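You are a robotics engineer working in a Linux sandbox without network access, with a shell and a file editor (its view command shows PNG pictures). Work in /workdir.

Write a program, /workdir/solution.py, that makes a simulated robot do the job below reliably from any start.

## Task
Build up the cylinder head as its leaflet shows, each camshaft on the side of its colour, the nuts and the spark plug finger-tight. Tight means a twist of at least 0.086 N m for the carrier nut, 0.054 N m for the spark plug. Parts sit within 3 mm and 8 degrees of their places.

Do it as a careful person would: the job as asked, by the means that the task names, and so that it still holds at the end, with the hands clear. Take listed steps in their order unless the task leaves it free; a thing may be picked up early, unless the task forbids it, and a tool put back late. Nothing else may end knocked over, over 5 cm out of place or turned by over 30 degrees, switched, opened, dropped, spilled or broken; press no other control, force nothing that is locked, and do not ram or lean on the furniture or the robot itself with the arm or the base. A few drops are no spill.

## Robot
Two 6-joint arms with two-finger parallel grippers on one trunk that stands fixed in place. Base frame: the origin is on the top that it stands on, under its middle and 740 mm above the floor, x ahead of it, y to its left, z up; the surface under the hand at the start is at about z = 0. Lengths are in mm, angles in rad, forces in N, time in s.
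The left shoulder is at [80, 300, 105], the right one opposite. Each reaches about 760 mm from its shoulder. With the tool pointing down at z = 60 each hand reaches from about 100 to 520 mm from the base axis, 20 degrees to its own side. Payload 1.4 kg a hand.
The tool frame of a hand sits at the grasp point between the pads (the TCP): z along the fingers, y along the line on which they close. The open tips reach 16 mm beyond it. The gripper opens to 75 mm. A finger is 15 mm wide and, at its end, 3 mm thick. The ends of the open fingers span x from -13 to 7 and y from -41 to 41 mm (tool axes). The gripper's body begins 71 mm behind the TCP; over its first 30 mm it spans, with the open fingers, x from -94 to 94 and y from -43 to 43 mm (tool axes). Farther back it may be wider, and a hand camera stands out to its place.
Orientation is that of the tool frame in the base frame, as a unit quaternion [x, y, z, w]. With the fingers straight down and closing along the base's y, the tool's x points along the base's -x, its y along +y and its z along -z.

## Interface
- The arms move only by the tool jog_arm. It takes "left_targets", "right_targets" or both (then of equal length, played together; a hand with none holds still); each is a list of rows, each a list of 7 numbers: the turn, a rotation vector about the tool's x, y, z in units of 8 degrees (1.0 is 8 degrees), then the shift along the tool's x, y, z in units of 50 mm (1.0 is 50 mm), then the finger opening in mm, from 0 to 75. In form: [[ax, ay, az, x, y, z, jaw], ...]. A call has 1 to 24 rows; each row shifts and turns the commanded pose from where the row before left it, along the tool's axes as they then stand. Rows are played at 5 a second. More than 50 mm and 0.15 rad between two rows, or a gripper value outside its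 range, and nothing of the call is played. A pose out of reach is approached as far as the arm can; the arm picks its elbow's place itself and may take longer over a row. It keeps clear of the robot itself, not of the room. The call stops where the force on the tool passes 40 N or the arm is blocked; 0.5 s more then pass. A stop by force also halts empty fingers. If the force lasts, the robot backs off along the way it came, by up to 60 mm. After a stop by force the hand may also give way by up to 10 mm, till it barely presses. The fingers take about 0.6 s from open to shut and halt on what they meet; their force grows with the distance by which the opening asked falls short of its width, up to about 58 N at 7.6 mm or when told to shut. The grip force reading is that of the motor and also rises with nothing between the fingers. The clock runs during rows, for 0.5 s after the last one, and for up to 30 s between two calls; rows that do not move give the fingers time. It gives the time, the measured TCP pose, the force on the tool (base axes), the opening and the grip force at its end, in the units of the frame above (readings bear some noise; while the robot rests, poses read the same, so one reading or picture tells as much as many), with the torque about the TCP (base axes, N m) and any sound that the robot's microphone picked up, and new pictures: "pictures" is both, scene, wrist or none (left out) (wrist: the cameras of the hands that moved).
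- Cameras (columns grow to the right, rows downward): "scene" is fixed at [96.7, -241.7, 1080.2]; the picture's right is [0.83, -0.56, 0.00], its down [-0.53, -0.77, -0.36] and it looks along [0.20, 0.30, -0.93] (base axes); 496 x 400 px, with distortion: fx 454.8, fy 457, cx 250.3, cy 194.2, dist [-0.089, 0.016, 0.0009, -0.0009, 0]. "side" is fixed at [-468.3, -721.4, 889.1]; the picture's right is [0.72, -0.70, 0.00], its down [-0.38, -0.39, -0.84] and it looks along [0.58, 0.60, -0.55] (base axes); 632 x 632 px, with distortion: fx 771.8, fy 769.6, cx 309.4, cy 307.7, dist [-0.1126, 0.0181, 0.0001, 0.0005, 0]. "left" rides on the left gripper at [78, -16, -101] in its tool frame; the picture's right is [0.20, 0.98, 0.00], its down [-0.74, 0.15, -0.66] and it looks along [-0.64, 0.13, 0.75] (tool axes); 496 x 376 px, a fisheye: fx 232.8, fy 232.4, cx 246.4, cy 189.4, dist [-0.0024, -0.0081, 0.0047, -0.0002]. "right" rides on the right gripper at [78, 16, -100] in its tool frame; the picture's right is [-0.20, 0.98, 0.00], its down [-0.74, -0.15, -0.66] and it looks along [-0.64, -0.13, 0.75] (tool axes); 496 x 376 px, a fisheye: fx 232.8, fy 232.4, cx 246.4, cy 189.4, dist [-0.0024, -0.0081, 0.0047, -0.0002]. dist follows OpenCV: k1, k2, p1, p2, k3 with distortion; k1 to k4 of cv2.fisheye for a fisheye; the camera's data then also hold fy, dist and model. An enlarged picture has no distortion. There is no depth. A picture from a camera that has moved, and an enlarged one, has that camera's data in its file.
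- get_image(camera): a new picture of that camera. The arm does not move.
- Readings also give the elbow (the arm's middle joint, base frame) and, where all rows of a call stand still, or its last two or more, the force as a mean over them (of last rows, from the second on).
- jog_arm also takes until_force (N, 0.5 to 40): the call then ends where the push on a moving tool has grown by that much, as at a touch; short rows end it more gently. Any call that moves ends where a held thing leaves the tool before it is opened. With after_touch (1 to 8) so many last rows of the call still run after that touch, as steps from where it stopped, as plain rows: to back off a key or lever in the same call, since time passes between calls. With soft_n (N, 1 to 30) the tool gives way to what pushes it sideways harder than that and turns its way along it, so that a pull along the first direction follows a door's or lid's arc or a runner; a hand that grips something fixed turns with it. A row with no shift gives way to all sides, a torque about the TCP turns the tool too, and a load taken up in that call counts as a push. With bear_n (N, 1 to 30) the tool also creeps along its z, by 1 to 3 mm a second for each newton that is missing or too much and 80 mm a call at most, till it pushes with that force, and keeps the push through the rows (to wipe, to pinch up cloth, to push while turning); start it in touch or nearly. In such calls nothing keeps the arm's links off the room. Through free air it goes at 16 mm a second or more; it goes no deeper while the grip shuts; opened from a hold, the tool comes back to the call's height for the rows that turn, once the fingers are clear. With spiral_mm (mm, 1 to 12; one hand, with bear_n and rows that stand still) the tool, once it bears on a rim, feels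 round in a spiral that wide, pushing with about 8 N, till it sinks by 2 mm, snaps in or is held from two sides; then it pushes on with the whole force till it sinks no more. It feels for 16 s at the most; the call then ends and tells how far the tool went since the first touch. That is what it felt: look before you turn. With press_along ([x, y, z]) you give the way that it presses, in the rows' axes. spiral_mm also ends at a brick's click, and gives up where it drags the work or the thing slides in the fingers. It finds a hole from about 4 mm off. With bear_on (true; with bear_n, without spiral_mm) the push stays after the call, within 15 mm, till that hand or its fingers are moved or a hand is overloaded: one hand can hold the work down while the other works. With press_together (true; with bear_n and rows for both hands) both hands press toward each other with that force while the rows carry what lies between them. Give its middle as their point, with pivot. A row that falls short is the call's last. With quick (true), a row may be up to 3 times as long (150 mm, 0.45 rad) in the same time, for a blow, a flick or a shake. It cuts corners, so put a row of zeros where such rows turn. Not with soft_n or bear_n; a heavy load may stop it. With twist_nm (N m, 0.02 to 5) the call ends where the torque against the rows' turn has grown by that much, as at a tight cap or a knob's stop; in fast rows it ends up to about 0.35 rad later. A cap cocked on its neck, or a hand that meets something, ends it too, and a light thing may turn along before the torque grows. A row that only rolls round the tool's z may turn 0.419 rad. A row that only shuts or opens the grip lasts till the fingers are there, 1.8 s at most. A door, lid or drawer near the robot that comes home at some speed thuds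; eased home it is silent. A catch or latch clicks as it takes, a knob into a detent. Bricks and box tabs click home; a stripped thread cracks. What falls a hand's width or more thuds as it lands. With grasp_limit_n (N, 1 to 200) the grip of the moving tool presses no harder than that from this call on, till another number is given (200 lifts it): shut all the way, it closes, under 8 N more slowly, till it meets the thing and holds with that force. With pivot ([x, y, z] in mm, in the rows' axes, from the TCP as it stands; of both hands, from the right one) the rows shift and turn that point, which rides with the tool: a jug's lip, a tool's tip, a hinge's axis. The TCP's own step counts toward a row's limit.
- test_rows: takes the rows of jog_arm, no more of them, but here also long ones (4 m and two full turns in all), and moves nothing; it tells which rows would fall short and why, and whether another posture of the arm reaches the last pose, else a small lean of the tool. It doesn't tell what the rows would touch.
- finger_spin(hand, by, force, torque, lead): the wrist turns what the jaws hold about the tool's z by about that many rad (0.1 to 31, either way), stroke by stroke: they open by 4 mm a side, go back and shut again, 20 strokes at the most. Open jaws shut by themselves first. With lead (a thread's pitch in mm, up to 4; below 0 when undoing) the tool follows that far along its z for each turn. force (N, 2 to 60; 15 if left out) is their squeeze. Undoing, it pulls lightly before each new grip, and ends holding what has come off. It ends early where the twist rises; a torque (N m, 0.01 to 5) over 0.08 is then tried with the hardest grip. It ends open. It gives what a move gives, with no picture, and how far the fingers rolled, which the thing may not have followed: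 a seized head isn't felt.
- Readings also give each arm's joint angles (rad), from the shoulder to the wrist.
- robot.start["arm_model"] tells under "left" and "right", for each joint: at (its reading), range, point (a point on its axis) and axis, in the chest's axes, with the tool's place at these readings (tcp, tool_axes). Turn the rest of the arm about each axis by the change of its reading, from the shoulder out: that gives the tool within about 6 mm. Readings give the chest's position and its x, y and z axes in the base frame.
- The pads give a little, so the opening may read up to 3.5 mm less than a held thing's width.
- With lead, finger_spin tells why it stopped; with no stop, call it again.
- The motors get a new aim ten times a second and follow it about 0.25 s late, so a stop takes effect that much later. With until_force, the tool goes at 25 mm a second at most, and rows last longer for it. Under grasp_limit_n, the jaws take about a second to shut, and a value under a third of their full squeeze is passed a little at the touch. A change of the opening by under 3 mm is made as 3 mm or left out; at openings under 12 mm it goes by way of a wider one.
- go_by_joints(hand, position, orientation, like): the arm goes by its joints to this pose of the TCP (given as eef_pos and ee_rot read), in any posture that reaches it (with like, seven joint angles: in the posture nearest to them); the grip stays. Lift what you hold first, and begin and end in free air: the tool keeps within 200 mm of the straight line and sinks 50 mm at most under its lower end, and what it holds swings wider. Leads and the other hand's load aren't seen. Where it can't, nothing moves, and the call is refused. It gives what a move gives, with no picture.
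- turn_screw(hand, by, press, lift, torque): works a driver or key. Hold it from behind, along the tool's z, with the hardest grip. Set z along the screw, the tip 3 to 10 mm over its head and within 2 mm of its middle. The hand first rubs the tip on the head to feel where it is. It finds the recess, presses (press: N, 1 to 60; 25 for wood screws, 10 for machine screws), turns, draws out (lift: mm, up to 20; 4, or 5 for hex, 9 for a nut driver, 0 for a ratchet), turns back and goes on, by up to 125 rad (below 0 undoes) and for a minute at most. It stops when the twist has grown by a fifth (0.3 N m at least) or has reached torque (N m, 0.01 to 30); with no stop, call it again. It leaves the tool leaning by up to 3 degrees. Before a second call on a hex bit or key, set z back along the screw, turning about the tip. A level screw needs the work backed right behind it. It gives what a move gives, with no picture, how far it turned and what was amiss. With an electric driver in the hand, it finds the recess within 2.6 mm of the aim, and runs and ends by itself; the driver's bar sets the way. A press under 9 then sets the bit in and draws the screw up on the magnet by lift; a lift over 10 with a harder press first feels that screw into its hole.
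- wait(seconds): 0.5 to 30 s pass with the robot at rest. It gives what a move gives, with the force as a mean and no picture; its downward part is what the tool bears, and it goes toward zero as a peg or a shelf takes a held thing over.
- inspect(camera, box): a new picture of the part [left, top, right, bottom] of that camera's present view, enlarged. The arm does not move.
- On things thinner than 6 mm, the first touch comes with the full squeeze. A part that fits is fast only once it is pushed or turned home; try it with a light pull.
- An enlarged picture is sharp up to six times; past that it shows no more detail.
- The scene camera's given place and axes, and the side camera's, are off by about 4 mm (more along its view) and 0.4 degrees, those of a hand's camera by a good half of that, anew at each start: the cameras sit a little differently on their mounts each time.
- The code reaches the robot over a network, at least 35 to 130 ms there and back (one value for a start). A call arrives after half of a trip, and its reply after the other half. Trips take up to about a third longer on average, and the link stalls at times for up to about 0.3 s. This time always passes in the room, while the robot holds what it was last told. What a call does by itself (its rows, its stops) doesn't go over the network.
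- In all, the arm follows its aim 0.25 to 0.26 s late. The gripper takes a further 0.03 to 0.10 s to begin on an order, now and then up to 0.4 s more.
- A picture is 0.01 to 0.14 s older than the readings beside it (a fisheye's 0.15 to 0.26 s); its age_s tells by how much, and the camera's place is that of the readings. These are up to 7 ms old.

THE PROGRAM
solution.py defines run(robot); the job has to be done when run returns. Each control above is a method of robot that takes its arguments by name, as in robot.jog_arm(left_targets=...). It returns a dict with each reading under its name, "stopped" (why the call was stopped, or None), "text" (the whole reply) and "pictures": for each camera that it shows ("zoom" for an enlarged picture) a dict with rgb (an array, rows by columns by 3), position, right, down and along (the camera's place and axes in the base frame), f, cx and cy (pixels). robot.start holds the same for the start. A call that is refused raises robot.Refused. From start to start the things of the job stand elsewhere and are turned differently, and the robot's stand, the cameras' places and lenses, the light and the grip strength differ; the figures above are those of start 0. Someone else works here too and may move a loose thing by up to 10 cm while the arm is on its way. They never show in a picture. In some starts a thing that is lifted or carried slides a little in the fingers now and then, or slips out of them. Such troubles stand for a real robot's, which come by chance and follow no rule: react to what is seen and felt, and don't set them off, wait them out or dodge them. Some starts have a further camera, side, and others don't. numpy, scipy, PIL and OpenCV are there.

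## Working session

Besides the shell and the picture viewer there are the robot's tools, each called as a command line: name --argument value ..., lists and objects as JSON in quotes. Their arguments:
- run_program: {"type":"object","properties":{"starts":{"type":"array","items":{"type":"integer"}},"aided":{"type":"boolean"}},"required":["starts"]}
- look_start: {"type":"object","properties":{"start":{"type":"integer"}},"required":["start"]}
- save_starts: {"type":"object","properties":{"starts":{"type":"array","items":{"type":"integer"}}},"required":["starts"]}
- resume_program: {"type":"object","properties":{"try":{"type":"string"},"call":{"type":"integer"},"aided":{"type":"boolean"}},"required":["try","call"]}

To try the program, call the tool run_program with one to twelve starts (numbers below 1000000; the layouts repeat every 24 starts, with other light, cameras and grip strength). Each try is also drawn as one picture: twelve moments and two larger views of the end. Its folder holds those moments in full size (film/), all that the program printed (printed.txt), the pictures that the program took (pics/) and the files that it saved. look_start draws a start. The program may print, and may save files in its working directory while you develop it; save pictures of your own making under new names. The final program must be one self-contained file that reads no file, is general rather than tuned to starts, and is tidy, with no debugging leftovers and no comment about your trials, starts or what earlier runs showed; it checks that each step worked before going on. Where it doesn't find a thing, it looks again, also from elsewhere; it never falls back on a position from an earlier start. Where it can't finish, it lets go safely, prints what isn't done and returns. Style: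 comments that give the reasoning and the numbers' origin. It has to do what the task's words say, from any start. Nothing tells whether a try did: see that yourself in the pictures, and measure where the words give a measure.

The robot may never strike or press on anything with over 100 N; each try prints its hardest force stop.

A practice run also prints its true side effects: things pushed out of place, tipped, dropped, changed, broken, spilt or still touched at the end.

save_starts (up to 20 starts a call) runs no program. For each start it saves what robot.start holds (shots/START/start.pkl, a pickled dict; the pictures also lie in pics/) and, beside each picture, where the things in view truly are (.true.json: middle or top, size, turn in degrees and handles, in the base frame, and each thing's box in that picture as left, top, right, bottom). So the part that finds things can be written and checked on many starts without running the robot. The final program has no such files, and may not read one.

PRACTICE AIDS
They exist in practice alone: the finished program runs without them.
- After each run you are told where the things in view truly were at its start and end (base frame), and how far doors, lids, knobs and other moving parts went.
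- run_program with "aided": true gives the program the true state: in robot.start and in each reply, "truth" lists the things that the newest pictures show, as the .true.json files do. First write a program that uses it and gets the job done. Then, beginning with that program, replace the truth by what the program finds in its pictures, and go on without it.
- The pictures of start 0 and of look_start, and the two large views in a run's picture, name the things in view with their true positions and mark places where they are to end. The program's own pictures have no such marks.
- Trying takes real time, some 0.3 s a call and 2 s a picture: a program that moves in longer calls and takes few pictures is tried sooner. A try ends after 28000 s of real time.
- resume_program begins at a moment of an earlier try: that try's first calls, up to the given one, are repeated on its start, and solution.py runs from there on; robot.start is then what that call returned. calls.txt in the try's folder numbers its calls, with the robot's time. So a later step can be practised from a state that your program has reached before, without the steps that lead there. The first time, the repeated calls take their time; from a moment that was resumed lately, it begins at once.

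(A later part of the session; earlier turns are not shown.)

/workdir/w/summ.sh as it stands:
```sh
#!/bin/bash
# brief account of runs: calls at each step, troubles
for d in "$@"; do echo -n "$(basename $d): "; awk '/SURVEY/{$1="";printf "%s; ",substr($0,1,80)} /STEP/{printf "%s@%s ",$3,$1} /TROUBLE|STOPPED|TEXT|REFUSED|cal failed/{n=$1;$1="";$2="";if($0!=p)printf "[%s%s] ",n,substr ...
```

run_program --starts '[36,43,48,49,50,51,52,53,54,55,56,57]' --aided true

```text
start 36: the program ran to its end; ended at 2218 s after 1122 calls; force stops 0; side effects: none; picture: runs/046_start36/film.png
truly, at the start (base frame, mm): blue inlet camshaft middle [483.0, 610.0, 34.0], turned -91.0 degrees; red exhaust camshaft middle [399.0, 611.0, 34.0], turned -91.0 degrees; bucket tappet middle [125.0, 532.0, 11.0], turned 146.0 degrees; bucket tappet middle [502.0, 411.0, 11.0], turned 85.0 degrees; bucket tappet middle [83.0, 592.0, 11.0], turned -175.0 degrees; bucket tappet middle [132.0, 329.0, 11.0], turned -2.0 degrees; dowel pin middle [270.0, 177.0, 12.0], turned 102.0 degrees; cam carrier middle [345.0, 244.0, 9.0], turned -80.0 degrees; dowel pin middle [486.0, 308.0, 12.0], turned -15.0 degrees; cam carrier middle [211.0, 435.0, 9.0], turned -178.0 degrees; carrier nut middle [230.0, 295.0, 6.0], turned 154.0 degrees; carrier nut middle [453.0, 229.0, 6.0], turned 103.0 degrees; carrier nut middle [206.0, 245.0, 6.0], turned 41.0 degrees; carrier nut middle [521.0, 306.0, 6.0], turned -176.0 degrees; spark plug middle [429.0, 108.0, 48.0], turned -95.0 degrees; gearbox mainshaft middle [365.0, -200.0, 104.0], turned -90.0 degrees
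truly, at the end (base frame, mm): blue inlet camshaft middle [403.0, 388.0, 98.0], turned -90.0 degrees; red exhaust camshaft middle [327.0, 387.0, 98.0], turned -90.0 degrees; bucket tappet middle [327.0, 361.0, 73.0], turned 101.0 degrees; bucket tappet middle [403.0, 361.0, 73.0], turned 175.0 degrees; bucket tappet middle [327.0, 399.0, 73.0], turned 35.0 degrees; bucket tappet middle [403.0, 399.0, 73.0], turned -137.0 degrees; dowel pin middle [365.0, 432.0, 99.0], turned 131.0 degrees; cam carrier middle [365.0, 328.0, 107.0], turned -90.0 degrees; dowel pin middle [365.0, 328.0, 99.0], turned -15.0 degrees; cam carrier middle [365.0, 432.0, 107.0], turned 90.0 degrees; carrier nut middle [304.0, 432.0, 122.0], turned -85.0 degrees; carrier nut middle [426.0, 432.0, 122.0], turned 169.0 degrees; carrier nut middle [304.0, 328.0, 122.0], turned 169.0 degrees; carrier nut middle [426.0, 328.0, 122.0], turned 169.0 degrees; spark plug middle [365.0, 380.0, 99.0], turned 15.0 degrees
END ok 15 calls 1122 real 1492 cpu 138

start 43: the program ran to its end; ended at 3540 s after 2055 calls; force stops 0; side effects: none; picture: runs/046_start43/film.png
truly, at the start (base frame, mm): blue inlet camshaft middle [501.0, 315.0, 34.0], turned -100.0 degrees; red exhaust camshaft middle [418.0, 329.0, 34.0], turned -100.0 degrees; bucket tappet middle [296.0, 349.0, 11.0], turned 22.0 degrees; bucket tappet middle [297.0, 277.0, 11.0], turned -111.0 degrees; bucket tappet middle [143.0, 234.0, 11.0], turned 122.0 degrees; bucket tappet middle [514.0, 155.0, 11.0], turned 176.0 degrees; dowel pin middle [226.0, 218.0, 12.0], turned 6.0 degrees; cam carrier middle [241.0, 23.0, 9.0], turned 61.0 degrees; dowel pin middle [596.0, -104.0, 12.0], turned -17.0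 degrees; cam carrier middle [316.0, -72.0, 9.0], turned -115.0 degrees; carrier nut middle [410.0, -26.0, 6.0], turned 134.0 degrees; carrier nut middle [202.0, 182.0, 6.0], turned 24.0 degrees; carrier nut middle [438.0, -122.0, 6.0], turned -73.0 degrees; carrier nut middle [485.0, 80.0, 6.0], turned 117.0 degrees; spark plug middle [511.0, -59.0, 48.0], turned -90.0 degrees; double sliding gear middle [370.0, -330.0, 29.0], turned -90.0 degrees
truly, at the end (base frame, mm): blue inlet camshaft middle [403.0, 138.0, 98.0], turned -90.0 degrees; red exhaust camshaft middle [326.0, 138.0, 98.0], turned -90.0 degrees; bucket tappet middle [327.0, 149.0, 73.0], turned -39.0 degrees; bucket tappet middle [403.0, 149.0, 73.0], turned 175.0 degrees; bucket tappet middle [327.0, 110.0, 73.0], turned 151.0 degrees; bucket tappet middle [403.0, 111.0, 73.0], turned 149.0 degrees; dowel pin middle [365.0, 78.0, 99.0], turned 112.0 degrees; cam carrier middle [365.0, 79.0, 107.0], turned 90.0 degrees; dowel pin middle [365.0, 182.0, 99.0], turned 42.0 degrees; cam carrier middle [365.0, 182.0, 107.0], turned -90.0 degrees; carrier nut middle [426.0, 78.0, 122.0], turned 117.0 degrees; carrier nut middle [304.0, 182.0, 122.0], turned 125.0 degrees; carrier nut middle [426.0, 182.0, 122.0], turned -55.0 degrees; carrier nut middle [152.0, 250.0, 7.0], turned -19.0 degrees; spark plug middle [365.0, 130.0, 99.0], turned -31.0 degrees
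END FAIL no nut is to be found 14 calls 2055 real 2247 cpu 353

start 48: the program ran to its end; ended at 2463 s after 1279 calls; force stops 0; side effects: none; picture: runs/046_start48/film.png
truly, at the start (base frame, mm): blue inlet camshaft middle [490.0, 107.0, 18.0], turned -109.0 degrees; red exhaust camshaft middle [371.0, 313.0, 34.0], turned -95.0 degrees; bucket tappet middle [577.0, 384.0, 11.0], turned 123.0 degrees; bucket tappet middle [173.0, 110.0, 11.0], turned 6.0 degrees; bucket tappet middle [214.0, 401.0, 11.0], turned 178.0 degrees; bucket tappet middle [278.0, 384.0, 11.0], turned -106.0 degrees; dowel pin middle [321.0, -3.0, 12.0], turned -107.0 degrees; cam carrier middle [637.0, -156.0, 9.0], turned -88.0 degrees; dowel pin middle [255.0, -98.0, 12.0], turned -17.0 degrees; cam carrier middle [162.0, -38.0, 9.0], turned -27.0 degrees; carrier nut middle [162.0, -196.0, 6.0], turned -83.0 degrees; carrier nut middle [248.0, 128.0, 6.0], turned -142.0 degrees; carrier nut middle [407.0, -32.0, 6.0], turned -116.0 degrees; carrier nut middle [202.0, 233.0, 6.0], turned 136.0 degrees; spark plug middle [498.0, -82.0, 48.0], turned -101.0 degrees; double sliding gear middle [370.0, -330.0, 29.0], turned -90.0 degrees
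truly, at the end (base frame, mm): blue inlet camshaft middle [402.0, 138.0, 98.0], turned -90.0 degrees; red exhaust camshaft middle [327.0, 138.0, 98.0], turned -90.0 degrees; bucket tappet middle [327.0, 148.0, 73.0], turned 33.0 degrees; bucket tappet middle [403.0, 111.0, 73.0], turned 141.0 degrees; bucket tappet middle [327.0, 111.0, 73.0], turned 178.0 degrees; bucket tappet middle [402.0, 149.0, 73.0], turned 163.0 degrees; dowel pin middle [365.0, 78.0, 99.0], turned -46.0 degrees; cam carrier middle [364.0, 182.0, 107.0], turned 90.0 degrees; dowel pin middle [365.0, 182.0, 99.0], turned -2.0 degrees; cam carrier middle [365.0, 78.0, 107.0], turned 90.0 degrees; carrier nut middle [304.0, 78.0, 122.0], turned 4.0 degrees; carrier nut middle [304.0, 182.0, 122.0], turned -115.0 degrees; carrier nut middle [426.0, 78.0, 122.0], turned -117.0 degrees; carrier nut middle [426.0, 182.0, 122.0], turned -116.0 degrees; spark plug middle [365.0, 130.0, 99.0], turned -29.0 degrees
END ok 15 calls 1279 real 1708 cpu 171

start 49: the program ran to its end; ended at 2609 s after 1335 calls; force stops 0; side effects: none; picture: runs/046_start49/film.png
truly, at the start (base frame, mm): blue inlet camshaft middle [439.0, 273.0, 34.0], turned -92.0 degrees; red exhaust camshaft middle [355.0, 276.0, 34.0], turned -92.0 degrees; bucket tappet middle [511.0, 327.0, 11.0], turned 85.0 degrees; bucket tappet middle [388.0, 384.0, 11.0], turned -6.0 degrees; bucket tappet middle [158.0, 44.0, 11.0], turned -123.0 degrees; bucket tappet middle [232.0, 30.0, 11.0], turned 144.0 degrees; dowel pin middle [503.0, -171.0, 12.0], turned -22.0 degrees; cam carrier middle [352.0, -60.0, 9.0], turned -104.0 degrees; dowel pin middle [209.0, 75.0, 12.0], turned -25.0 degrees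; cam carrier middle [578.0, -214.0, 9.0], turned -100.0 degrees; carrier nut middle [120.0, -155.0, 6.0], turned -93.0 degrees; carrier nut middle [321.0, -202.0, 6.0], turned 37.0 degrees; carrier nut middle [494.0, 11.0, 6.0], turned 157.0 degrees; carrier nut middle [175.0, 250.0, 6.0], turned -19.0 degrees; spark plug middle [484.0, -130.0, 48.0], turned -91.0 degrees; large golden gear middle [377.0, -285.0, 19.0], turned -90.0 degrees
truly, at the end (base frame, mm): blue inlet camshaft middle [402.0, 88.0, 98.0], turned -90.0 degrees; red exhaust camshaft middle [326.0, 88.0, 98.0], turned -90.0 degrees; bucket tappet middle [403.0, 99.0, 73.0], turned -4.0 degrees; bucket tappet middle [327.0, 99.0, 73.0], turned -126.0 degrees; bucket tappet middle [327.0, 61.0, 73.0], turned 13.0 degrees; bucket tappet middle [403.0, 61.0, 73.0], turned -52.0 degrees; dowel pin middle [365.0, 132.0, 99.0], turned 9.0 degrees; cam carrier middle [365.0, 27.0, 107.0], turned -90.0 degrees; dowel pin middle [365.0, 28.0, 99.0], turned 67.0 degrees; cam carrier middle [365.0, 132.0, 107.0], turned 90.0 degrees; carrier nut middle [304.0, 28.0, 122.0], turned 4.0 degrees; carrier nut middle [426.0, 132.0, 122.0], turned 124.0 degrees; carrier nut middle [426.0, 28.0, 122.0], turned -115.0 degrees; carrier nut middle [304.0, 132.0, 122.0], turned -56.0 degrees; spark plug middle [365.0, 80.0, 99.0], turned 2.0 degrees
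END ok 15 calls 1335 real 1675 cpu 150

start 50: the program ran to its end; ended at 2245 s after 1129 calls; force stops 0; side effects: none; picture: runs/046_start50/film.png
truly, at the start (base frame, mm): blue inlet camshaft middle [353.0, 529.0, 34.0], turned -92.0 degrees; red exhaust camshaft middle [269.0, 532.0, 34.0], turned -92.0 degrees; bucket tappet middle [446.0, 319.0, 11.0], turned 4.0 degrees; bucket tappet middle [199.0, 478.0, 11.0], turned -165.0 degrees; bucket tappet middle [158.0, 535.0, 11.0], turned -59.0 degrees; bucket tappet middle [435.0, 543.0, 11.0], turned -24.0 degrees; dowel pin middle [333.0, 407.0, 22.0], turned -141.0 degrees; cam carrier middle [161.0, 372.0, 9.0], turned 173.0 degrees; dowel pin middle [442.0, 205.0, 12.0], turned -92.0 degrees; cam carrier middle [328.0, 233.0, 9.0], turned -90.0 degrees; carrier nut middle [189.0, 236.0, 6.0], turned -136.0 degrees; carrier nut middle [311.0, 95.0, 6.0], turned 51.0 degrees; carrier nut middle [269.0, 156.0, 6.0], turned -64.0 degrees; carrier nut middle [184.0, 95.0, 6.0], turned -34.0 degrees; spark plug middle [402.0, 88.0, 48.0], turned -111.0 degrees; gearbox mainshaft middle [315.0, -250.0, 104.0], turned -90.0 degrees
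truly, at the end (base frame, mm): blue inlet camshaft middle [352.0, 338.0, 98.0], turned -90.0 degrees; red exhaust camshaft middle [277.0, 338.0, 98.0], turned -90.0 degrees; bucket tappet middle [353.0, 311.0, 73.0], turned 109.0 degrees; bucket tappet middle [277.0, 311.0, 73.0], turned 135.0 degrees; bucket tappet middle [277.0, 349.0, 73.0], turned -134.0 degrees; bucket tappet middle [352.0, 349.0, 73.0], turned -129.0 degrees; dowel pin middle [315.0, 382.0, 99.0], turned -111.0 degrees; cam carrier middle [315.0, 382.0, 107.0], turned 90.0 degrees; dowel pin middle [315.0, 278.0, 99.0], turned -62.0 degrees; cam carrier middle [314.0, 278.0, 107.0], turned -90.0 degrees; carrier nut middle [254.0, 382.0, 122.0], turned -26.0 degrees; carrier nut middle [376.0, 382.0, 122.0], turned 49.0 degrees; carrier nut middle [376.0, 278.0, 122.0], turned 79.0 degrees; carrier nut middle [254.0, 278.0, 122.0], turned 35.0 degrees; spark plug middle [315.0, 330.0, 99.0], turned -15.0 degrees; end cover middle [245.0, -610.0, 14.0], turned -90.0 degrees
END ok 15 calls 1129 real 1526 cpu 136

start 51: the program ran to its end; ended at 2416 s after 1257 calls; force stops 0; side effects: none; picture: runs/046_start51/film.png
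truly, at the start (base frame, mm): blue inlet camshaft middle [503.0, 256.0, 34.0], turned -93.0 degrees; red exhaust camshaft middle [420.0, 260.0, 34.0], turned -93.0 degrees; bucket tappet middle [203.0, 308.0, 11.0], turned -31.0 degrees; bucket tappet middle [163.0, 31.0, 11.0], turned -132.0 degrees; bucket tappet middle [124.0, 155.0, 11.0], turned 88.0 degrees; bucket tappet middle [245.0, 180.0, 11.0], turned 91.0 degrees; dowel pin middle [354.0, -58.0, 12.0], turned -30.0 degrees; cam carrier middle [241.0, 29.0, 9.0], turned 25.0 degrees; dowel pin middle [379.0, -183.0, 12.0], turned 134.0 degrees; cam carrier middle [352.0, -124.0, 9.0], turned 72.0 degrees; carrier nut middle [218.0, -120.0, 6.0], turned 82.0 degrees; carrier nut middle [409.0, -41.0, 6.0], turned 83.0 degrees; carrier nut middle [117.0, -109.0, 6.0], turned 81.0 degrees; carrier nut middle [248.0, -170.0, 6.0], turned 20.0 degrees; spark plug middle [477.0, -133.0, 48.0], turned -110.0 degrees; large golden gear middle [377.0, -285.0, 19.0], turned -90.0 degrees
truly, at the end (base frame, mm): blue inlet camshaft middle [404.0, 89.0, 98.0], turned -90.0 degrees; red exhaust camshaft middle [328.0, 87.0, 98.0], turned -90.0 degrees; bucket tappet middle [327.0, 100.0, 73.0], turned -151.0 degrees; bucket tappet middle [403.0, 99.0, 73.0], turned -147.0 degrees; bucket tappet middle [327.0, 61.0, 73.0], turned 149.0 degrees; bucket tappet middle [403.0, 61.0, 73.0], turned 107.0 degrees; dowel pin middle [365.0, 28.0, 99.0], turned 14.0 degrees; cam carrier middle [365.0, 27.0, 107.0], turned 90.0 degrees; dowel pin middle [365.0, 132.0, 99.0], turned 151.0 degrees; cam carrier middle [366.0, 132.0, 107.0], turned 90.0 degrees; carrier nut middle [304.0, 132.0, 122.0], turned 173.0 degrees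; carrier nut middle [426.0, 28.0, 122.0], turned 63.0 degrees; carrier nut middle [304.0, 28.0, 122.0], turned 168.0 degrees; carrier nut middle [426.0, 132.0, 122.0], turned 63.0 degrees; spark plug middle [365.0, 80.0, 99.0], turned -31.0 degrees
END ok 15 calls 1257 real 1614 cpu 139

start 52: the program ran to its end; ended at 2719 s after 1436 calls; force stops 0; side effects: none; picture: runs/046_start52/film.png
truly, at the start (base frame, mm): blue inlet camshaft middle [510.0, 280.0, 34.0], turned -90.0 degrees; red exhaust camshaft middle [189.0, 2.0, 18.0], turned -176.0 degrees; bucket tappet middle [239.0, 286.0, 11.0], turned -106.0 degrees; bucket tappet middle [122.0, 140.0, 11.0], turned -95.0 degrees; bucket tappet middle [241.0, 195.0, 11.0], turned 108.0 degrees; bucket tappet middle [162.0, 277.0, 11.0], turned -129.0 degrees; dowel pin middle [372.0, -184.0, 12.0], turned 7.0 degrees; cam carrier middle [291.0, -101.0, 9.0], turned -125.0 degrees; dowel pin middle [520.0, 157.0, 12.0], turned -54.0 degrees; cam carrier middle [500.0, 18.0, 9.0], turned -18.0 degrees; carrier nut middle [537.0, -213.0, 6.0], turned 51.0 degrees; carrier nut middle [532.0, -126.0, 6.0], turned 19.0 degrees; carrier nut middle [345.0, 194.0, 6.0], turned -3.0 degrees; carrier nut middle [188.0, -115.0, 6.0], turned 138.0 degrees; spark plug middle [459.0, -168.0, 48.0], turned -94.0 degrees; large golden gear middle [377.0, -285.0, 19.0], turned -90.0 degrees
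truly, at the end (base frame, mm): blue inlet camshaft middle [404.0, 88.0, 98.0], turned -90.0 degrees; red exhaust camshaft middle [326.0, 89.0, 98.0], turned -90.0 degrees; bucket tappet middle [403.0, 99.0, 73.0], turned 163.0 degrees; bucket tappet middle [327.0, 61.0, 73.0], turned -36.0 degrees; bucket tappet middle [403.0, 61.0, 73.0], turned 168.0 degrees; bucket tappet middle [327.0, 100.0, 73.0], turned 96.0 degrees; dowel pin middle [365.0, 132.0, 99.0], turned 22.0 degrees; cam carrier middle [365.0, 133.0, 107.0], turned -90.0 degrees; dowel pin middle [365.0, 28.0, 99.0], turned -10.0 degrees; cam carrier middle [365.0, 28.0, 107.0], turned 90.0 degrees; carrier nut middle [304.0, 28.0, 122.0], turned 140.0 degrees; carrier nut middle [426.0, 132.0, 122.0], turned 64.0 degrees; carrier nut middle [426.0, 28.0, 122.0], turned -19.0 degrees; carrier nut middle [304.0, 132.0, 122.0], turned -115.0 degrees; spark plug middle [365.0, 80.0, 99.0], turned -1.0 degrees
END ok 15 calls 1436 real 1785 cpu 185

start 53: the program ran to its end; ended at 2343 s after 1187 calls; force stops 0; side effects: none; picture: runs/046_start53/film.png
truly, at the start (base frame, mm): blue inlet camshaft middle [400.0, 419.0, 34.0], turned -91.0 degrees; red exhaust camshaft middle [180.0, 300.0, 18.0], turned -97.0 degrees; bucket tappet middle [213.0, 415.0, 11.0], turned -138.0 degrees; bucket tappet middle [476.0, 492.0, 11.0], turned 79.0 degrees; bucket tappet middle [453.0, 163.0, 11.0], turned -118.0 degrees; bucket tappet middle [242.0, 472.0, 11.0], turned 172.0 degrees; dowel pin middle [470.0, 318.0, 12.0], turned 66.0 degrees; cam carrier middle [215.0, 77.0, 9.0], turned -85.0 degrees; dowel pin middle [151.0, 203.0, 12.0], turned 153.0 degrees; cam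 carrier middle [46.0, 130.0, 9.0], turned 55.0 degrees; carrier nut middle [458.0, 94.0, 6.0], turned 88.0 degrees; carrier nut middle [394.0, 87.0, 6.0], turned 30.0 degrees; carrier nut middle [178.0, 159.0, 6.0], turned -13.0 degrees; carrier nut middle [340.0, 47.0, 6.0], turned 35.0 degrees; spark plug middle [459.0, -29.0, 48.0], turned -97.0 degrees; bronze bush middle [405.0, -238.0, 20.0], turned -90.0 degrees
truly, at the end (base frame, mm): blue inlet camshaft middle [352.0, 237.0, 98.0], turned -90.0 degrees; red exhaust camshaft middle [277.0, 239.0, 98.0], turned -90.0 degrees; bucket tappet middle [352.0, 249.0, 73.0], turned 102.0 degrees; bucket tappet middle [277.0, 249.0, 73.0], turned 34.0 degrees; bucket tappet middle [353.0, 211.0, 73.0], turned -43.0 degrees; bucket tappet middle [277.0, 211.0, 73.0], turned 157.0 degrees; dowel pin middle [315.0, 282.0, 99.0], turned 67.0 degrees; cam carrier middle [315.0, 179.0, 107.0], turned -90.0 degrees; dowel pin middle [315.0, 178.0, 99.0], turned -87.0 degrees; cam carrier middle [314.0, 282.0, 107.0], turned 90.0 degrees; carrier nut middle [376.0, 282.0, 122.0], turned -161.0 degrees; carrier nut middle [376.0, 178.0, 122.0], turned 34.0 degrees; carrier nut middle [254.0, 282.0, 122.0], turned 80.0 degrees; carrier nut middle [254.0, 178.0, 122.0], turned 79.0 degrees; spark plug middle [315.0, 230.0, 99.0], turned -18.0 degrees
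END ok 15 calls 1187 real 1528 cpu 132

start 54: the program ran to its end; ended at 2804 s after 1429 calls; force stops 0; side effects: none; picture: runs/046_start54/film.png
truly, at the start (base frame, mm): blue inlet camshaft middle [433.0, 279.0, 34.0], turned -91.0 degrees; red exhaust camshaft middle [235.0, 288.0, 18.0], turned 104.0 degrees; bucket tappet middle [502.0, 213.0, 11.0], turned 17.0 degrees; bucket tappet middle [499.0, 155.0, 11.0], turned 86.0 degrees; bucket tappet middle [289.0, 336.0, 11.0], turned -21.0 degrees; bucket tappet middle [287.0, 237.0, 11.0], turned 110.0 degrees; dowel pin middle [252.0, -210.0, 12.0], turned 133.0 degrees; cam carrier middle [192.0, 114.0, 9.0], turned -121.0 degrees; dowel pin middle [342.0, -134.0, 12.0], turned -127.0 degrees; cam carrier middle [279.0, -94.0, 9.0], turned 11.0 degrees; carrier nut middle [347.0, -41.0, 6.0], turned 18.0 degrees; carrier nut middle [136.0, -95.0, 6.0], turned 103.0 degrees; carrier nut middle [495.0, 45.0, 6.0], turned 97.0 degrees; carrier nut middle [453.0, -64.0, 6.0], turned -127.0 degrees; spark plug middle [513.0, -126.0, 48.0], turned -87.0 degrees; large golden gear middle [377.0, -285.0, 19.0], turned -90.0 degrees
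truly, at the end (base frame, mm): blue inlet camshaft middle [402.0, 88.0, 98.0], turned -90.0 degrees; red exhaust camshaft middle [326.0, 87.0, 98.0], turned -90.0 degrees; bucket tappet middle [403.0, 99.0, 73.0], turned -42.0 degrees; bucket tappet middle [403.0, 61.0, 73.0], turned 86.0 degrees; bucket tappet middle [327.0, 99.0, 73.0], turned -96.0 degrees; bucket tappet middle [327.0, 61.0, 73.0], turned 155.0 degrees; dowel pin middle [365.0, 132.0, 99.0], turned 178.0 degrees; cam carrier middle [365.0, 132.0, 107.0], turned -90.0 degrees; dowel pin middle [365.0, 28.0, 99.0], turned -96.0 degrees; cam carrier middle [365.0, 29.0, 107.0], turned 90.0 degrees; carrier nut middle [304.0, 132.0, 122.0], turned 64.0 degrees; carrier nut middle [304.0, 28.0, 122.0], turned -177.0 degrees; carrier nut middle [426.0, 28.0, 122.0], turned -176.0 degrees; carrier nut middle [426.0, 132.0, 122.0], turned -126.0 degrees; spark plug middle [365.0, 80.0, 99.0], turned -33.0 degrees
END ok 15 calls 1429 real 1913 cpu 297

start 55: the program ran to its end; ended at 2621 s after 1326 calls; force stops 0; side effects: none; picture: runs/046_start55/film.png
truly, at the start (base frame, mm): blue inlet camshaft middle [493.0, 71.0, 18.0], turned 104.0 degrees; red exhaust camshaft middle [398.0, 259.0, 34.0], turned -89.0 degrees; bucket tappet middle [231.0, 222.0, 11.0], turned -71.0 degrees; bucket tappet middle [251.0, 356.0, 11.0], turned -137.0 degrees; bucket tappet middle [315.0, 214.0, 11.0], turned -86.0 degrees; bucket tappet middle [282.0, 268.0, 11.0], turned -176.0 degrees; dowel pin middle [560.0, -204.0, 12.0], turned -165.0 degrees; cam carrier middle [158.0, 45.0, 9.0], turned -8.0 degrees; dowel pin middle [253.0, -185.0, 12.0], turned 96.0 degrees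; cam carrier middle [353.0, -119.0, 9.0], turned -67.0 degrees; carrier nut middle [374.0, -33.0, 6.0], turned -54.0 degrees; carrier nut middle [515.0, -48.0, 6.0], turned 28.0 degrees; carrier nut middle [533.0, 89.0, 6.0], turned -1.0 degrees; carrier nut middle [154.0, -62.0, 6.0], turned -132.0 degrees; spark plug middle [473.0, -172.0, 48.0], turned -83.0 degrees; large golden gear middle [377.0, -285.0, 19.0], turned -90.0 degrees
truly, at the end (base frame, mm): blue inlet camshaft middle [402.0, 88.0, 98.0], turned -90.0 degrees; red exhaust camshaft middle [326.0, 87.0, 98.0], turned -90.0 degrees; bucket tappet middle [327.0, 61.0, 73.0], turned -41.0 degrees; bucket tappet middle [327.0, 99.0, 73.0], turned 149.0 degrees; bucket tappet middle [403.0, 61.0, 73.0], turned -11.0 degrees; bucket tappet middle [403.0, 100.0, 73.0], turned 93.0 degrees; dowel pin middle [365.0, 132.0, 99.0], turned -136.0 degrees; cam carrier middle [365.0, 132.0, 107.0], turned 90.0 degrees; cam carrier middle [365.0, 27.0, 107.0], turned -90.0 degrees; carrier nut middle [426.0, 28.0, 122.0], turned -42.0 degrees; carrier nut middle [426.0, 132.0, 122.0], turned 124.0 degrees; carrier nut middle [304.0, 132.0, 122.0], turned 34.0 degrees; carrier nut middle [304.0, 28.0, 122.0], turned -71.0 degrees; spark plug middle [365.0, 80.0, 99.0], turned -30.0 degrees
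END ok 15 calls 1326 real 1713 cpu 176

start 56: the program ran to its end; ended at 2301 s after 1182 calls; force stops 0; side effects: none; picture: runs/046_start56/film.png
truly, at the start (base frame, mm): blue inlet camshaft middle [408.0, 583.0, 34.0], turned -91.0 degrees; red exhaust camshaft middle [142.0, 580.0, 18.0], turned -123.0 degrees; bucket tappet middle [129.0, 415.0, 11.0], turned -154.0 degrees; bucket tappet middle [532.0, 572.0, 11.0], turned 158.0 degrees; bucket tappet middle [486.0, 642.0, 11.0], turned 162.0 degrees; bucket tappet middle [248.0, 385.0, 11.0], turned 170.0 degrees; dowel pin middle [267.0, 134.0, 12.0], turned 27.0 degrees; cam carrier middle [384.0, 229.0, 9.0], turned 112.0 degrees; dowel pin middle [414.0, 477.0, 12.0], turned 97.0 degrees; cam carrier middle [161.0, 182.0, 9.0], turned 156.0 degrees; carrier nut middle [568.0, 97.0, 6.0], turned 92.0 degrees; carrier nut middle [536.0, 148.0, 6.0], turned -67.0 degrees; carrier nut middle [423.0, 139.0, 6.0], turned 51.0 degrees; carrier nut middle [243.0, 283.0, 6.0], turned -54.0 degrees; spark plug middle [487.0, 142.0, 48.0], turned -90.0 degrees; gearbox mainshaft middle [365.0, -200.0, 104.0], turned -90.0 degrees
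truly, at the end (base frame, mm): blue inlet camshaft middle [402.0, 388.0, 98.0], turned -90.0 degrees; red exhaust camshaft middle [326.0, 388.0, 98.0], turned -90.0 degrees; bucket tappet middle [327.0, 361.0, 73.0], turned -154.0 degrees; bucket tappet middle [403.0, 399.0, 73.0], turned 83.0 degrees; bucket tappet middle [327.0, 399.0, 73.0], turned -153.0 degrees; bucket tappet middle [403.0, 361.0, 73.0], turned -178.0 degrees; dowel pin middle [365.0, 432.0, 99.0], turned 73.0 degrees; cam carrier middle [364.0, 328.0, 107.0], turned 90.0 degrees; dowel pin middle [365.0, 328.0, 99.0], turned 142.0 degrees; cam carrier middle [365.0, 432.0, 107.0], turned -90.0 degrees; carrier nut middle [304.0, 328.0, 122.0], turned 162.0 degrees; carrier nut middle [426.0, 432.0, 122.0], turned -26.0 degrees; carrier nut middle [304.0, 432.0, 122.0], turned 79.0 degrees; carrier nut middle [426.0, 328.0, 122.0], turned 69.0 degrees; spark plug middle [365.0, 380.0, 99.0], turned 16.0 degrees
END ok 15 calls 1182 real 1522 cpu 132

start 57: the program ran to its end; ended at 2378 s after 1206 calls; force stops 0; side effects: none; picture: runs/046_start57/film.png
truly, at the start (base frame, mm): blue inlet camshaft middle [452.0, 285.0, 34.0], turned -90.0 degrees; red exhaust camshaft middle [368.0, 285.0, 34.0], turned -90.0 degrees; bucket tappet middle [313.0, 243.0, 11.0], turned -104.0 degrees; bucket tappet middle [536.0, 183.0, 11.0], turned 98.0 degrees; bucket tappet middle [128.0, 242.0, 11.0], turned 97.0 degrees; bucket tappet middle [515.0, 336.0, 11.0], turned 86.0 degrees; dowel pin middle [236.0, 129.0, 12.0], turned -93.0 degrees; cam carrier middle [318.0, -116.0, 9.0], turned 133.0 degrees; dowel pin middle [515.0, 24.0, 12.0], turned 154.0 degrees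; cam carrier middle [267.0, 226.0, 9.0], turned 176.0 degrees; carrier nut middle [269.0, -24.0, 6.0], turned 0.0 degrees; carrier nut middle [522.0, -8.0, 6.0], turned 1.0 degrees; carrier nut middle [157.0, 78.0, 6.0], turned 109.0 degrees; carrier nut middle [547.0, -192.0, 6.0], turned 139.0 degrees; spark plug middle [426.0, -123.0, 48.0], turned -101.0 degrees; large golden gear middle [377.0, -285.0, 19.0], turned -90.0 degrees
truly, at the end (base frame, mm): blue inlet camshaft middle [403.0, 89.0, 98.0], turned -90.0 degrees; red exhaust camshaft middle [326.0, 88.0, 98.0], turned -90.0 degrees; bucket tappet middle [403.0, 99.0, 73.0], turned 166.0 degrees; bucket tappet middle [403.0, 61.0, 73.0], turned 23.0 degrees; bucket tappet middle [327.0, 61.0, 73.0], turned 157.0 degrees; bucket tappet middle [327.0, 99.0, 73.0], turned 55.0 degrees; dowel pin middle [365.0, 132.0, 99.0], turned -49.0 degrees; cam carrier middle [365.0, 27.0, 107.0], turned 90.0 degrees; dowel pin middle [365.0, 28.0, 99.0], turned -116.0 degrees; cam carrier middle [365.0, 132.0, 107.0], turned -90.0 degrees; carrier nut middle [426.0, 132.0, 122.0], turned 4.0 degrees; carrier nut middle [426.0, 28.0, 122.0], turned -10.0 degrees; carrier nut middle [304.0, 132.0, 122.0], turned -176.0 degrees; carrier nut middle [304.0, 28.0, 122.0], turned -161.0 degrees; spark plug middle [365.0, 80.0, 99.0], turned -16.0 degrees
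END ok 15 calls 1206 real 1584 cpu 146
```

```bash
cd /workdir; w/summ.sh runs/046*
```

```text
046_start36:  SURVEY 36 err [4. 0.] max 3 [' rest 0.59', 'stand 0.67'] missed []; 0@52 1@83 [96  left hand out of reach, approached as far ] [97  left hand out of reach, approached as far ] +[99  left hand out of reach, approached as far ] [100  left hand out of reach, approached as far ] +[102  left hand out of reach, approached as far ] [103  left hand out of reach, approached as far ] [103  the fingers landed on something by the tap] [106  left hand out of reach, approached as far ] [141  left hand out of reach, approached as far ] [141  the left arm was stopped: out of reach] [142  left hand out of reach, approached as far ] 2@165 3@198 4@227 5@373 6@417 7@447 8@496 9@534 [545  stopped in row 5 (left hand): the held thi] [545  the left arm was stopped: stopped in row 5] 10@589 11@641 12@765 13@886 14@999  FINAL {'blue inlet camshaft': (3,), 'red exhaust camshaft': (3,)} END ok
046_start43:  SURVEY 43 err [5. 6.] max 2 [' rest 0.60', 'stand 0.68'] missed []; 0@60 [63  the tappet is not where it was] 1@104 2@135 3@170 4@204 5@368 6@400 [471  the dowel did not go in] 7@508 8@545 9@584 10@633 11@687 [706  the fingers did not close on the nut as pl] ++12@851 13@966 14@1093 [1131  the nut did not go in] ++++++++[1349  the nut is not where it was] +++[1832  no hand can take the nut where it lies] + FINAL {'blue inlet camshaft': (3,), 'red exhaust camshaft': (3,)} END FAIL no nut is to be found
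046_start48:  SURVEY 48 err [0. 3.] max 2 [' rest 0.69', 'stand 0.68'] missed []; 0@78 1@107 2@151 3@186 4@229 5@393 6@419 7@452 8@500 9@546 10@593 (relay) 11@689 12@857 13@989 14@1119  FINAL {'blue inlet camshaft': (2,), 'red exhaust camshaft': (4,)} END ok
046_start49:  SURVEY 49 err [ 1. -0.] max 2 [' rest 0.69', 'stand 0.84'] missed []; 0@57 1@88 [93  the tappet is not where it was] 2@141 3@172 4@218 [236  the fingers landed on something by the spa] 5@444 6@478 7@526 8@594 9@657 10@713 (relay) 11@780 12@954 13@1068 14@1204  FINAL {'blue inlet camshaft': (3,), 'red exhaust camshaft': (3,)} END ok
046_start50:  SURVEY 50 err [ 6. 10.] max 3 [' rest 0.57', 'stand 0.74'] missed [('el pin', 3; 0@76 1@104 [108  the tappet is not where it was] 2@144 3@177 4@210 5@383 6@437 7@472 8@514 9@543 10@584 11@621 12@748 13@871 14@1010  FINAL {'blue inlet camshaft': (2,), 'red exhaust camshaft': (4,)} END ok
046_start51:  SURVEY 51 err [ -3. -10.] max 2 [' rest 0.36', 'stand 0.64'] missed []; 0@59 1@90 2@120 3@176 4@225 5@394 6@427 7@461 8@500 9@535 10@574 11@620 [682  the nut did not go in] 12@859 13@980 14@1099  FINAL {'blue inlet camshaft': (4,), 'red exhaust camshaft': (5,)} END ok
046_start52:  SURVEY 52 err [ 7. -3.] max 3 [' rest 0.65', 'stand 0.72'] missed []; 0@62 1@99 2@138 3@189 4@237 5@410 6@457 7@497 8@599 (relay) 9@713 10@769 11@807 12@989 13@1117 [1139  the fingers landed on something by the nut] 14@1276  FINAL {'blue inlet camshaft': (5,), 'red exhaust camshaft': (3,)} END ok
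046_start53:  SURVEY 53 err [-2. 2.] max 1 [' rest 0.71', 'stand 0.73'] missed []; 0@57 1@93 2@153 3@186 4@246 5@402 6@434 7@469 (relay) 8@537 9@581 10@636 11@687 12@820 13@934 14@1053  FINAL {'blue inlet camshaft': (4,), 'red exhaust camshaft': (3,)} END ok
046_start54:  SURVEY 54 err [-4. 1.] max 13 [' rest 0.60', 'stand 0.72'] missed []; 0@68 1@108 2@149 3@210 4@253 5@402 6@444 7@492 8@548 (relay) (relay) [608  stopped in row 21 (left hand): the held th] [608  the left arm was stopped: stopped in row 2] (relay) (relay) (relay) 9@742 [754  stopped in row 6 (left hand): the held thi] [754  the left arm was stopped: stopped in row 6] (relay) 10@856 11@889 12@1032 [1035  the nut is not where it was] 13@1173 14@1289  FINAL {'blue inlet camshaft': (3,), 'red exhaust camshaft': (4,)} END ok
046_start55:  SURVEY 55 err [-5. 0.] max 6 [' rest 0.69', 'stand 0.62'] missed []; 0@85 1@150 2@183 3@215 4@259 5@425 6@469 7@516 (relay) 8@591 9@632 10@692 [717  stopped in row 6 (right hand): the held th] [717  the right arm was stopped: stopped in row ] 11@774 12@946 [979  the head is not made out] +13@1083 14@1194  FINAL {'blue inlet camshaft': (3,), 'red exhaust camshaft': (3,)} END ok
046_start56:  SURVEY 56 err [10. 1.] max 2 [' rest 0.48', 'stand 0.64'] missed []; 0@40 [44  the tappet is not where it was] 1@87 2@132 3@174 4@211 5@361 6@391 7@423 8@467 9@508 10@560 11@624 12@763 13@884 14@1033 [1158  the nut did not screw home]  FINAL {'blue inlet camshaft': (3,), 'red exhaust camshaft': (3,)} END ok
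046_start57:  SURVEY 57 err [-1. -2.] max 2 [' rest 0.56', 'stand 0.83'] missed []; 0@62 1@92 2@121 3@164 4@196 5@353 6@396 7@423 8@468 9@497 10@546 11@584 [669  the nut did not go in] 12@835 13@954 14@1068  FINAL {'blue inlet camshaft': (3,), 'red exhaust camshaft': (4,)} END ok
```

```bash
cd /workdir; awk '/STEP 11/{p=1} p' runs/046_start43/log.txt | grep -v "turn\|loose\|spare" | cut -c1-170 | head -150
```

```text
687 STEP 11 nut
687  fetch nut [491. 86. 6.] left grasp 29 3.33 11.49
691    part 0.80 [0.18 -1.33 1.5 ] [0.02 -0.04 -4.33] | T [120. -50. 6.] off [-0.9 1.5 -0.9] tilt 0/0
696    part 0.81 [-0.2 -0.28 -0.71] [0.04 -0.05 0.59] | T [120. -50. 6.] off [-0.7 1.7 1.4] tilt 0/0
705    grasp [-0.14 0.26 -1.25] gap 13.60 53.50
706 TROUBLE the fingers did not close on the nut as planned
707  fetch nut [491. 84. 6.] left grasp 29 5.14 13.31
710    part 0.81 [0.85 1.26 1.01] [0.05 -0.01 -0.18] | T [120. -50. 6.] off [-1.6 0.5 -0.4] tilt 0/0
714    part 0.81 [-0.1 -0.71 -0.03] [-0. -0. 0.36] | T [120. -50. 6.] off [-1.5 1.2 0.7] tilt 0/0
718    grasp [0.12 -0.08 0.08] gap 13.60 53.30
719 TROUBLE the fingers did not close on the nut as planned
720  fetch nut [492. 85. 6.] left grasp 29 6.49 14.65
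723    part 0.81 [0.46 -0.12 0.92] [0.04 -0.02 -0.33] | T [121. -50. 6.] off [-0.9 1.3 -0.3] tilt 0/0
725    part 0.82 [-0.24 -0.2 0.11] [0.01 -0.01 0.72] | T [121. -50. 6.] off [-0.7 1.5 0.5] tilt 0/0
727    grasp [0.04 -0.07 0.54] gap 13.60 53.10
728 TROUBLE the fingers did not close on the nut as planned
729  fetch nut [415. -21. 6.] left grasp 3 2.18 8.35
733    part 0.82 [1.87 0.47 2.18] [-0.03 0.01 11.39] | T [45. -156. 6.] off [-1.7 0.2 -1.8] tilt 0/0
733  fetch nut [417. -20. 6.] left grasp 3 2.28 8.45
736    part 0.84 [-0.85 -0.96 2.53] [0.05 0. 2.57] | T [45. -156. 6.] off [-0.9 1.1 -2.2] tilt 0/0
739    part 0.85 [-0.1 0.11 -0.25] [-0.01 0.04 -1.44] | T [45. -156. 6.] off [-0.8 1. 0.6] tilt 0/0
743    grasp [0.69 -0.32 -0.12] gap 11.80 52.90
744    load [0. 0. 0. 0. 0. 0.]
745    held 0.85 0.86 11.80 [-0.06 0.13 0.16 0.04 -0.14 0.13] | T [45. -155. 24.] off [-1.2 0.8 0.4] tilt 1/1
745  deliver seat 5.80 120.00 -0.12
748    head 0.76 530 [-0.1 -0.59 -0.47]
749    held 0.89 0.87 11.80 [-0.06 -0. 0.1 -0.29 -0.03 -0.38] | T [58. -54. 154.] off [0.6 0.1 -0.6] tilt 1/0
754    head 0.93 41 [-0.13 0.06 -0.61]
754    aim [0.25 -0.24 1.2 ] [-0.18 0.07 -0.71]
755     dip 0.40 [0.14 -0.33 1.19] | T [61. -52. 131.] off [-0.2 0.4 0.2] tilt 1/1
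756     z -3.10 [-0.26 -0.51 -0.26] [1.9, -1.5, 1.1] | T [61. -52. 129.] off [0.3 0.5 -0.3] tilt 0/0
757     z -6.60 [-0.18 -0.5 -0.17] [1.9, -1.4, 1.4] | T [61. -52. 129.] off [0.3 0.4 -0.4] tilt 0/1
758    unload [3.12 -1.19 -2.61 -3.4 0.71 7.21] [1.87 0.71 -1.56 0.66 1.22 -1.6 ]
760    risen [0.32 0.51 13.93]
761    head 0.85 178 [0.44 1.04 0.31]
762    part 0.85 [0.3 1.62 0.24] [-0.08 0.23 0.62] | T [61. -52. 129.] off [-0. 0.6 0.2] tilt 0/1
762   confirm nut [-0.04 -0.08 7.6 ] 0.92
762  tighten left grasp 3 7.26 120.00
766    head 0.77 512 [-0.04 -0.53 -0.83]
782    head 0.73 202 [-0.28 0.07 -0.14]
783    part 0.82 [-0.32 -0.55 -0.18] [0.06 -0.05 1.83] | T [61. -52. 127.] off [0.3 0.5 -0.3] tilt 0/0
783   height [0.17 -0.16 5.47]
801    head 0.73 196 [-0.34 0.08 0.14]
802    part 0.80 [-0.4 -0.62 0.44] [0.03 -0.07 1.3 ] | T [61. -52. 125.] off [0.4 0.6 -0.3] tilt 0/0
802   height [0.17 -0.18 3.5 ]
819    head 0.78 206 [0.43 0.79 -0.55]
820    part 0.77 [0.15 0.42 -0.33] [0.03 -0.03 1.17] | T [61. -52. 123.] off [-0.2 -0.4 0.4] tilt 0/0
820   height [-0.14 0.2 1.25]
850    head 0.56 185 [-0.34 -0.16 -0.05]
851    part 0.84 [0.06 0.26 -0.23] [-0.01 -0.05 -32.07] | T [61. -52. 122.] off [-0.1 -0.3 0.7] tilt 0/0
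851   confirm nut [0.04 0.26 -0.22] 0.05
851 SNAP clock 1474 real 1126 cpu 128
851 STEP 12 nut
852  fetch nut [207. 187. 6.] left grasp 1 0.73 2.48
856    part 0.90 [0.39 -1.13 0.57] [0.09 -0.07 0.94] | T [-163. 52. 6.] off [-0.6 1.6 -0.3] tilt 0/0
858    part 0.92 [-0.48 -0.56 -0.51] [0.01 -0.11 -0.09] | T [-163. 52. 6.] off [-0.2 2.1 0.8] tilt 0/0
861    grasp [0.22 0.05 0.2 ] gap 12.10 53.20
862    load [0. 0. 0. 0. 0. 0.]
863    held 0.84 0.80 12.10 [0.09 0.07 -0.07 -0.35 -0.09 -1.3 ] | T [-162. 51. 26.] off [0.7 1.3 0.3] tilt 0/0
863  deliver seat 1.68 120.00 -0.12
867    head 0.76 662 [0.28 -1.16 1.04]
868    held 0.83 0.83 12.10 [0.03 0.01 -0.05 0.07 -0.1 0.37] | T [-63. 53. 158.] off [0.2 -0. -0.2] tilt 0/0
878    head 0.84 157 [0.17 0.68 -0.07]
878    aim [-0.25 -0.41 -0.92] [0.07 -0.13 -1.95]
879     dip 0.40 [-0.52 -0.48 0.73] | T [-61. 52. 129.] off [0.3 0.5 -1.3] tilt 0/2
880     z -3.10 [-0.03 -0.18 0.59] [2.2, -0.8, 4.4] | T [-61. 52. 129.] off [0. 0.2 -1.2] tilt 0/0
881    unload [-2.26 9.79 -6.38 -2. 0.74 -1.9 ] [0.3 1.72 2.13 1. -0.45 0.28]
883    risen [-1.51 -0.62 15.43]
884    head 0.73 367 [0.71 -0.72 -2.35]
885    part 0.93 [-0.07 -0.57 -2.13] [-0.2 -0.28 -0.71] | T [-61. 52. 129.] off [-0.1 1. 1.4] tilt 0/1
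885   confirm nut [-0.07 -0.05 7.16] 0.58
885  tighten left grasp 1 3.11 120.00
889    head 0.76 631 [0.57 -0.95 0.95]
909    head 0.83 316 [-0.15 0.64 -0.37]
910    part 0.84 [-0.55 -0.06 0.66] [0.01 -0.15 0.53] | T [-61. 52. 127.] off [0.5 0.1 -0.6] tilt 0/0
910   height [-0.16 0.25 5.72]
926    head 0.80 294 [-0.21 0.06 -0.08]
927    part 0.83 [-0.75 -0.11 0.62] [0.05 -0.15 0.74] | T [-61. 52. 125.] off [0.7 0.1 -0.8] tilt 0/0
927   height [-0.23 0.33 3.68]
943    head 0.83 292 [-0.05 0.1 0.23]
944    part 0.85 [-0.54 -0.09 0.43] [-0.02 -0.09 0.86] | T [-61. 52. 123.] off [0.5 0.1 -0.5] tilt 0/0
944   height [-0.16 0.22 1.59]
965    head 0.79 363 [-0.02 0.47 0.38]
966    part 0.88 [-0.91 -0.01 0.98] [-0.08 -0.05 35.67] | T [-61. 52. 122.] off [0.9 0. -0.5] tilt 0/0
966   confirm nut [-0.01 0.16 0.13] 0.10
966 SNAP clock 1755 real 1281 cpu 136
966 STEP 13 nut
966  fetch nut [444. -117. 6.] left grasp 4 3.59 8.93
969    part 0.82 [2.64 0.55 3.57] [-0.07 -0.08 1.89] | T [73. -252. 6.] off [-3.1 0.6 -3.3] tilt 0/0
974    part 0.82 [-1.22 -0.74 -0.28] [0.02 0.02 1.29] | T [73. -252. 6.] off [-1.8 1.3 0.6] tilt 0/0
986    grasp [-1.39 -0.99 -0.71] gap 11.80 53.30
987    load [0. 0. 0. 0. 0. 0.]
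988    held 0.87 0.85 11.80 [0.25 0.16 -0.26 -0.13 -0.5 -0.17] | T [75. -252. 26.] off [-1.9 1.6 -0.3] tilt 1/1
988  deliver seat 4.73 120.00 -0.12
991    head 0.72 306 [-0.4 -0.85 0.22]
992    held 0.84 0.83 11.80 [0.09 -0.02 -0.14 -0.55 -0.03 -0.71] | T [55. 50. 151.] off [0.2 0.7 0. ] tilt 1/1
996    head 0.75 8 [-0.09 -0.04 -0.03]
996    aim [0.09 0.28 0.23] [0.52 0.22 -0.68]
997     dip 0.40 [-0.29 -1.1 2.95] | T [61. 52. 132.] off [0.2 1.1 -0.6] tilt 1/0
998     z -3.10 [0.42 -0.12 0.45] [1.3, -2.3, 1.8] | T [61. 52. 129.] off [-0.4 0.1 -1. ] tilt 0/1
999    unload [3.38 2.48 -11.19 -0.98 -0.71 8.14] [2.03 0.16 -6.71 -1.19 0.43 -3.31]
1001    risen [0.92 0.37 8.8 ]
1002    head 0.70 231 [0.74 1.02 -0.39]
1003    part 0.85 [0.62 1.09 -0.66] [-0.03 0.3 0.97] | T [61. 52. 129.] off [-0.1 1.5 0.4] tilt 0/1
1003   confirm nut [-0.12 -0.07 7.6 ] 0.73
1003  tighten left grasp 2 5.93 120.00
1007    head 0.84 365 [-0.06 -2.11 0.03]
1028    head 0.79 139 [0.2 0.89 -0.19]
1029    part 0.84 [-0.08 -0.93 -0.02] [0.1 -0.02 1.04] | T [61. 52. 127.] off [0.1 0.9 -0.4] tilt 0/0
1029   height [0.4 -0.26 5.38]
1045    head 0.77 132 [-0.27 0.34 -0.32]
1046    part 0.85 [0.04 -0.58 0.22] [0.08 -0.07 1.19] | T [61. 52. 125.] off [-0. 0.6 -0. ] tilt 0/0
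1046   height [0.32 -0.2 3.21]
1062    head 0.78 136 [0.18 0.15 0.13]
1063    part 0.89 [0.01 -0.55 0.29] [0.11 -0.07 1.12] | T [61. 52. 123.] off [-0. 0.5 0.1] tilt 0/0
1063   height [0.27 -0.17 1.13]
1092    head 0.72 167 [-0.81 0.25 0.67]
1093    part 0.89 [-0.56 0.1 0.6 ] [-0. -0.05 20.84] | T [61. 52. 122.] off [0.6 -0.1 -0.1] tilt 0/0
1093   confirm nut [-0.02 0.2 0.21] 0.05
1093 SNAP clock 2045 real 1435 cpu 143
1093 STEP 14 nut
1093  fetch nut [492. 85. 6.] right grasp 29 5.04 11.62
1101    part 0.80 [-3.45 1.75 -3.2 ] [0.02 0.06 2.72] | T [121. -50. 6.] off [2.8 -0.2 3.8] tilt 0/0
1107    part 0.83 [-0.71 0.97 0.47] [-0. 0.03 -2.66] | T [121. -50. 6.] off [3.5 -1.2 0.2] tilt 0/0
1115    grasp [-0.78 -0.68 -1.02] gap 13.30 52.60
1116    load [0. 0. 0. 0. 0. 0.]
1117    held 0.90 0.41 13.30 [-1. 0.21 -0.72 -0.13 0.34 -0.28] | T [122. -49. 30.] off [3. -1.1 -0.8] tilt 1/0
1117  deliver seat 2.61 120.00 -0.02
1120    head 0.81 428 [1.68 -1.8 1.98]
1121    held 0.87 0.86 13.30 [-0.24 0.07 0.27 0.78 0.14 1.2 ] | T [-58. -52. 159.] off [-0.3 2. -1.1] tilt 1/1
1126    head 0.62 16 [-0.19 0.01 0.08]
1126    aim [0.18 0.04 0.76] [0.24 -0.18 -0.22]
1127     dip 0.40 [-0.12 -0.1 5.84] | T [-62. -50. 135.] off [-0.9 2.1 -0.4] tilt 0/0
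1128     z -3.10 [-0.56 -0.78 2.65] [3.6, 1.4, 2.7] | T [-62. -51. 130.] off [-0.4 1.8 -2.2] tilt 22/1
1129     z -6.60 [-0.56 -0.57 2. ] [-0.4, -1.7, 5.5] | T [-62. -50. 130.] off [-0.4 2.6 -1.6] tilt 22/1
1130     z -10.10 [-0.81 -0.27 1.94] [1.0, -1.0, 8.3] | T [-62. -50. 130.] off [-0.2 2.3 -1.5] tilt 22/1
1131 TROUBLE the nut did not go in
1131  deliver seat 3.07 120.00 -0.02
1132    head 0.81 446 [-0.09 0.19 -0.43]
1133    held 0.58 0.17 11.80 [-1.12 -0.1 -1.9 -0.32 -0. -0.49] | T [-61. -49. 145.] off [-1.2 2.4 -3.2] tilt 22/0
1142    head 0.80 15 [0.32 -0.06 -0.19]
1142    aim [-0.08 0.21 0.03] [0.12 -0.01 -0.15]
1143     dip 0.40 [-0.41 -0.02 4.7 ] | T [-62. -50. 131.] off [-0.6 2. -3.3] tilt 22/0
1144     z -3.10 [-0.16 -0.64 4.19] [3.2, 3.0, 2.3] | T [-62. -50. 130.] off [-0.8 2.7 -3.8] tilt 22/1
1145     z -6.60 [0.29 -0.52 3.58] [3.5, 1.8, 9.0] | T [-62. -50. 130.] off [-1.3 2.6 -3.2] tilt 21/1
1146     z -10.10 [0.15 -0.44 3.61] [2.0, 1.0, 9.6] | T [-62. -50. 130.] off [-1.1 2.6 -3.2] tilt 21/1
1147 TROUBLE the nut did not go in
1147  deliver seat 3.35 120.00 -0.02
1148    head 0.81 433 [-0.63 0.46 0.59]
1149    held 0.56 0.59 11.80 [-0.01 -0.01 -0.07 0.32 -0.01 0.52] | T [-60. -49. 142.] off [-0.5 2.9 -4.5] tilt 22/0
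```

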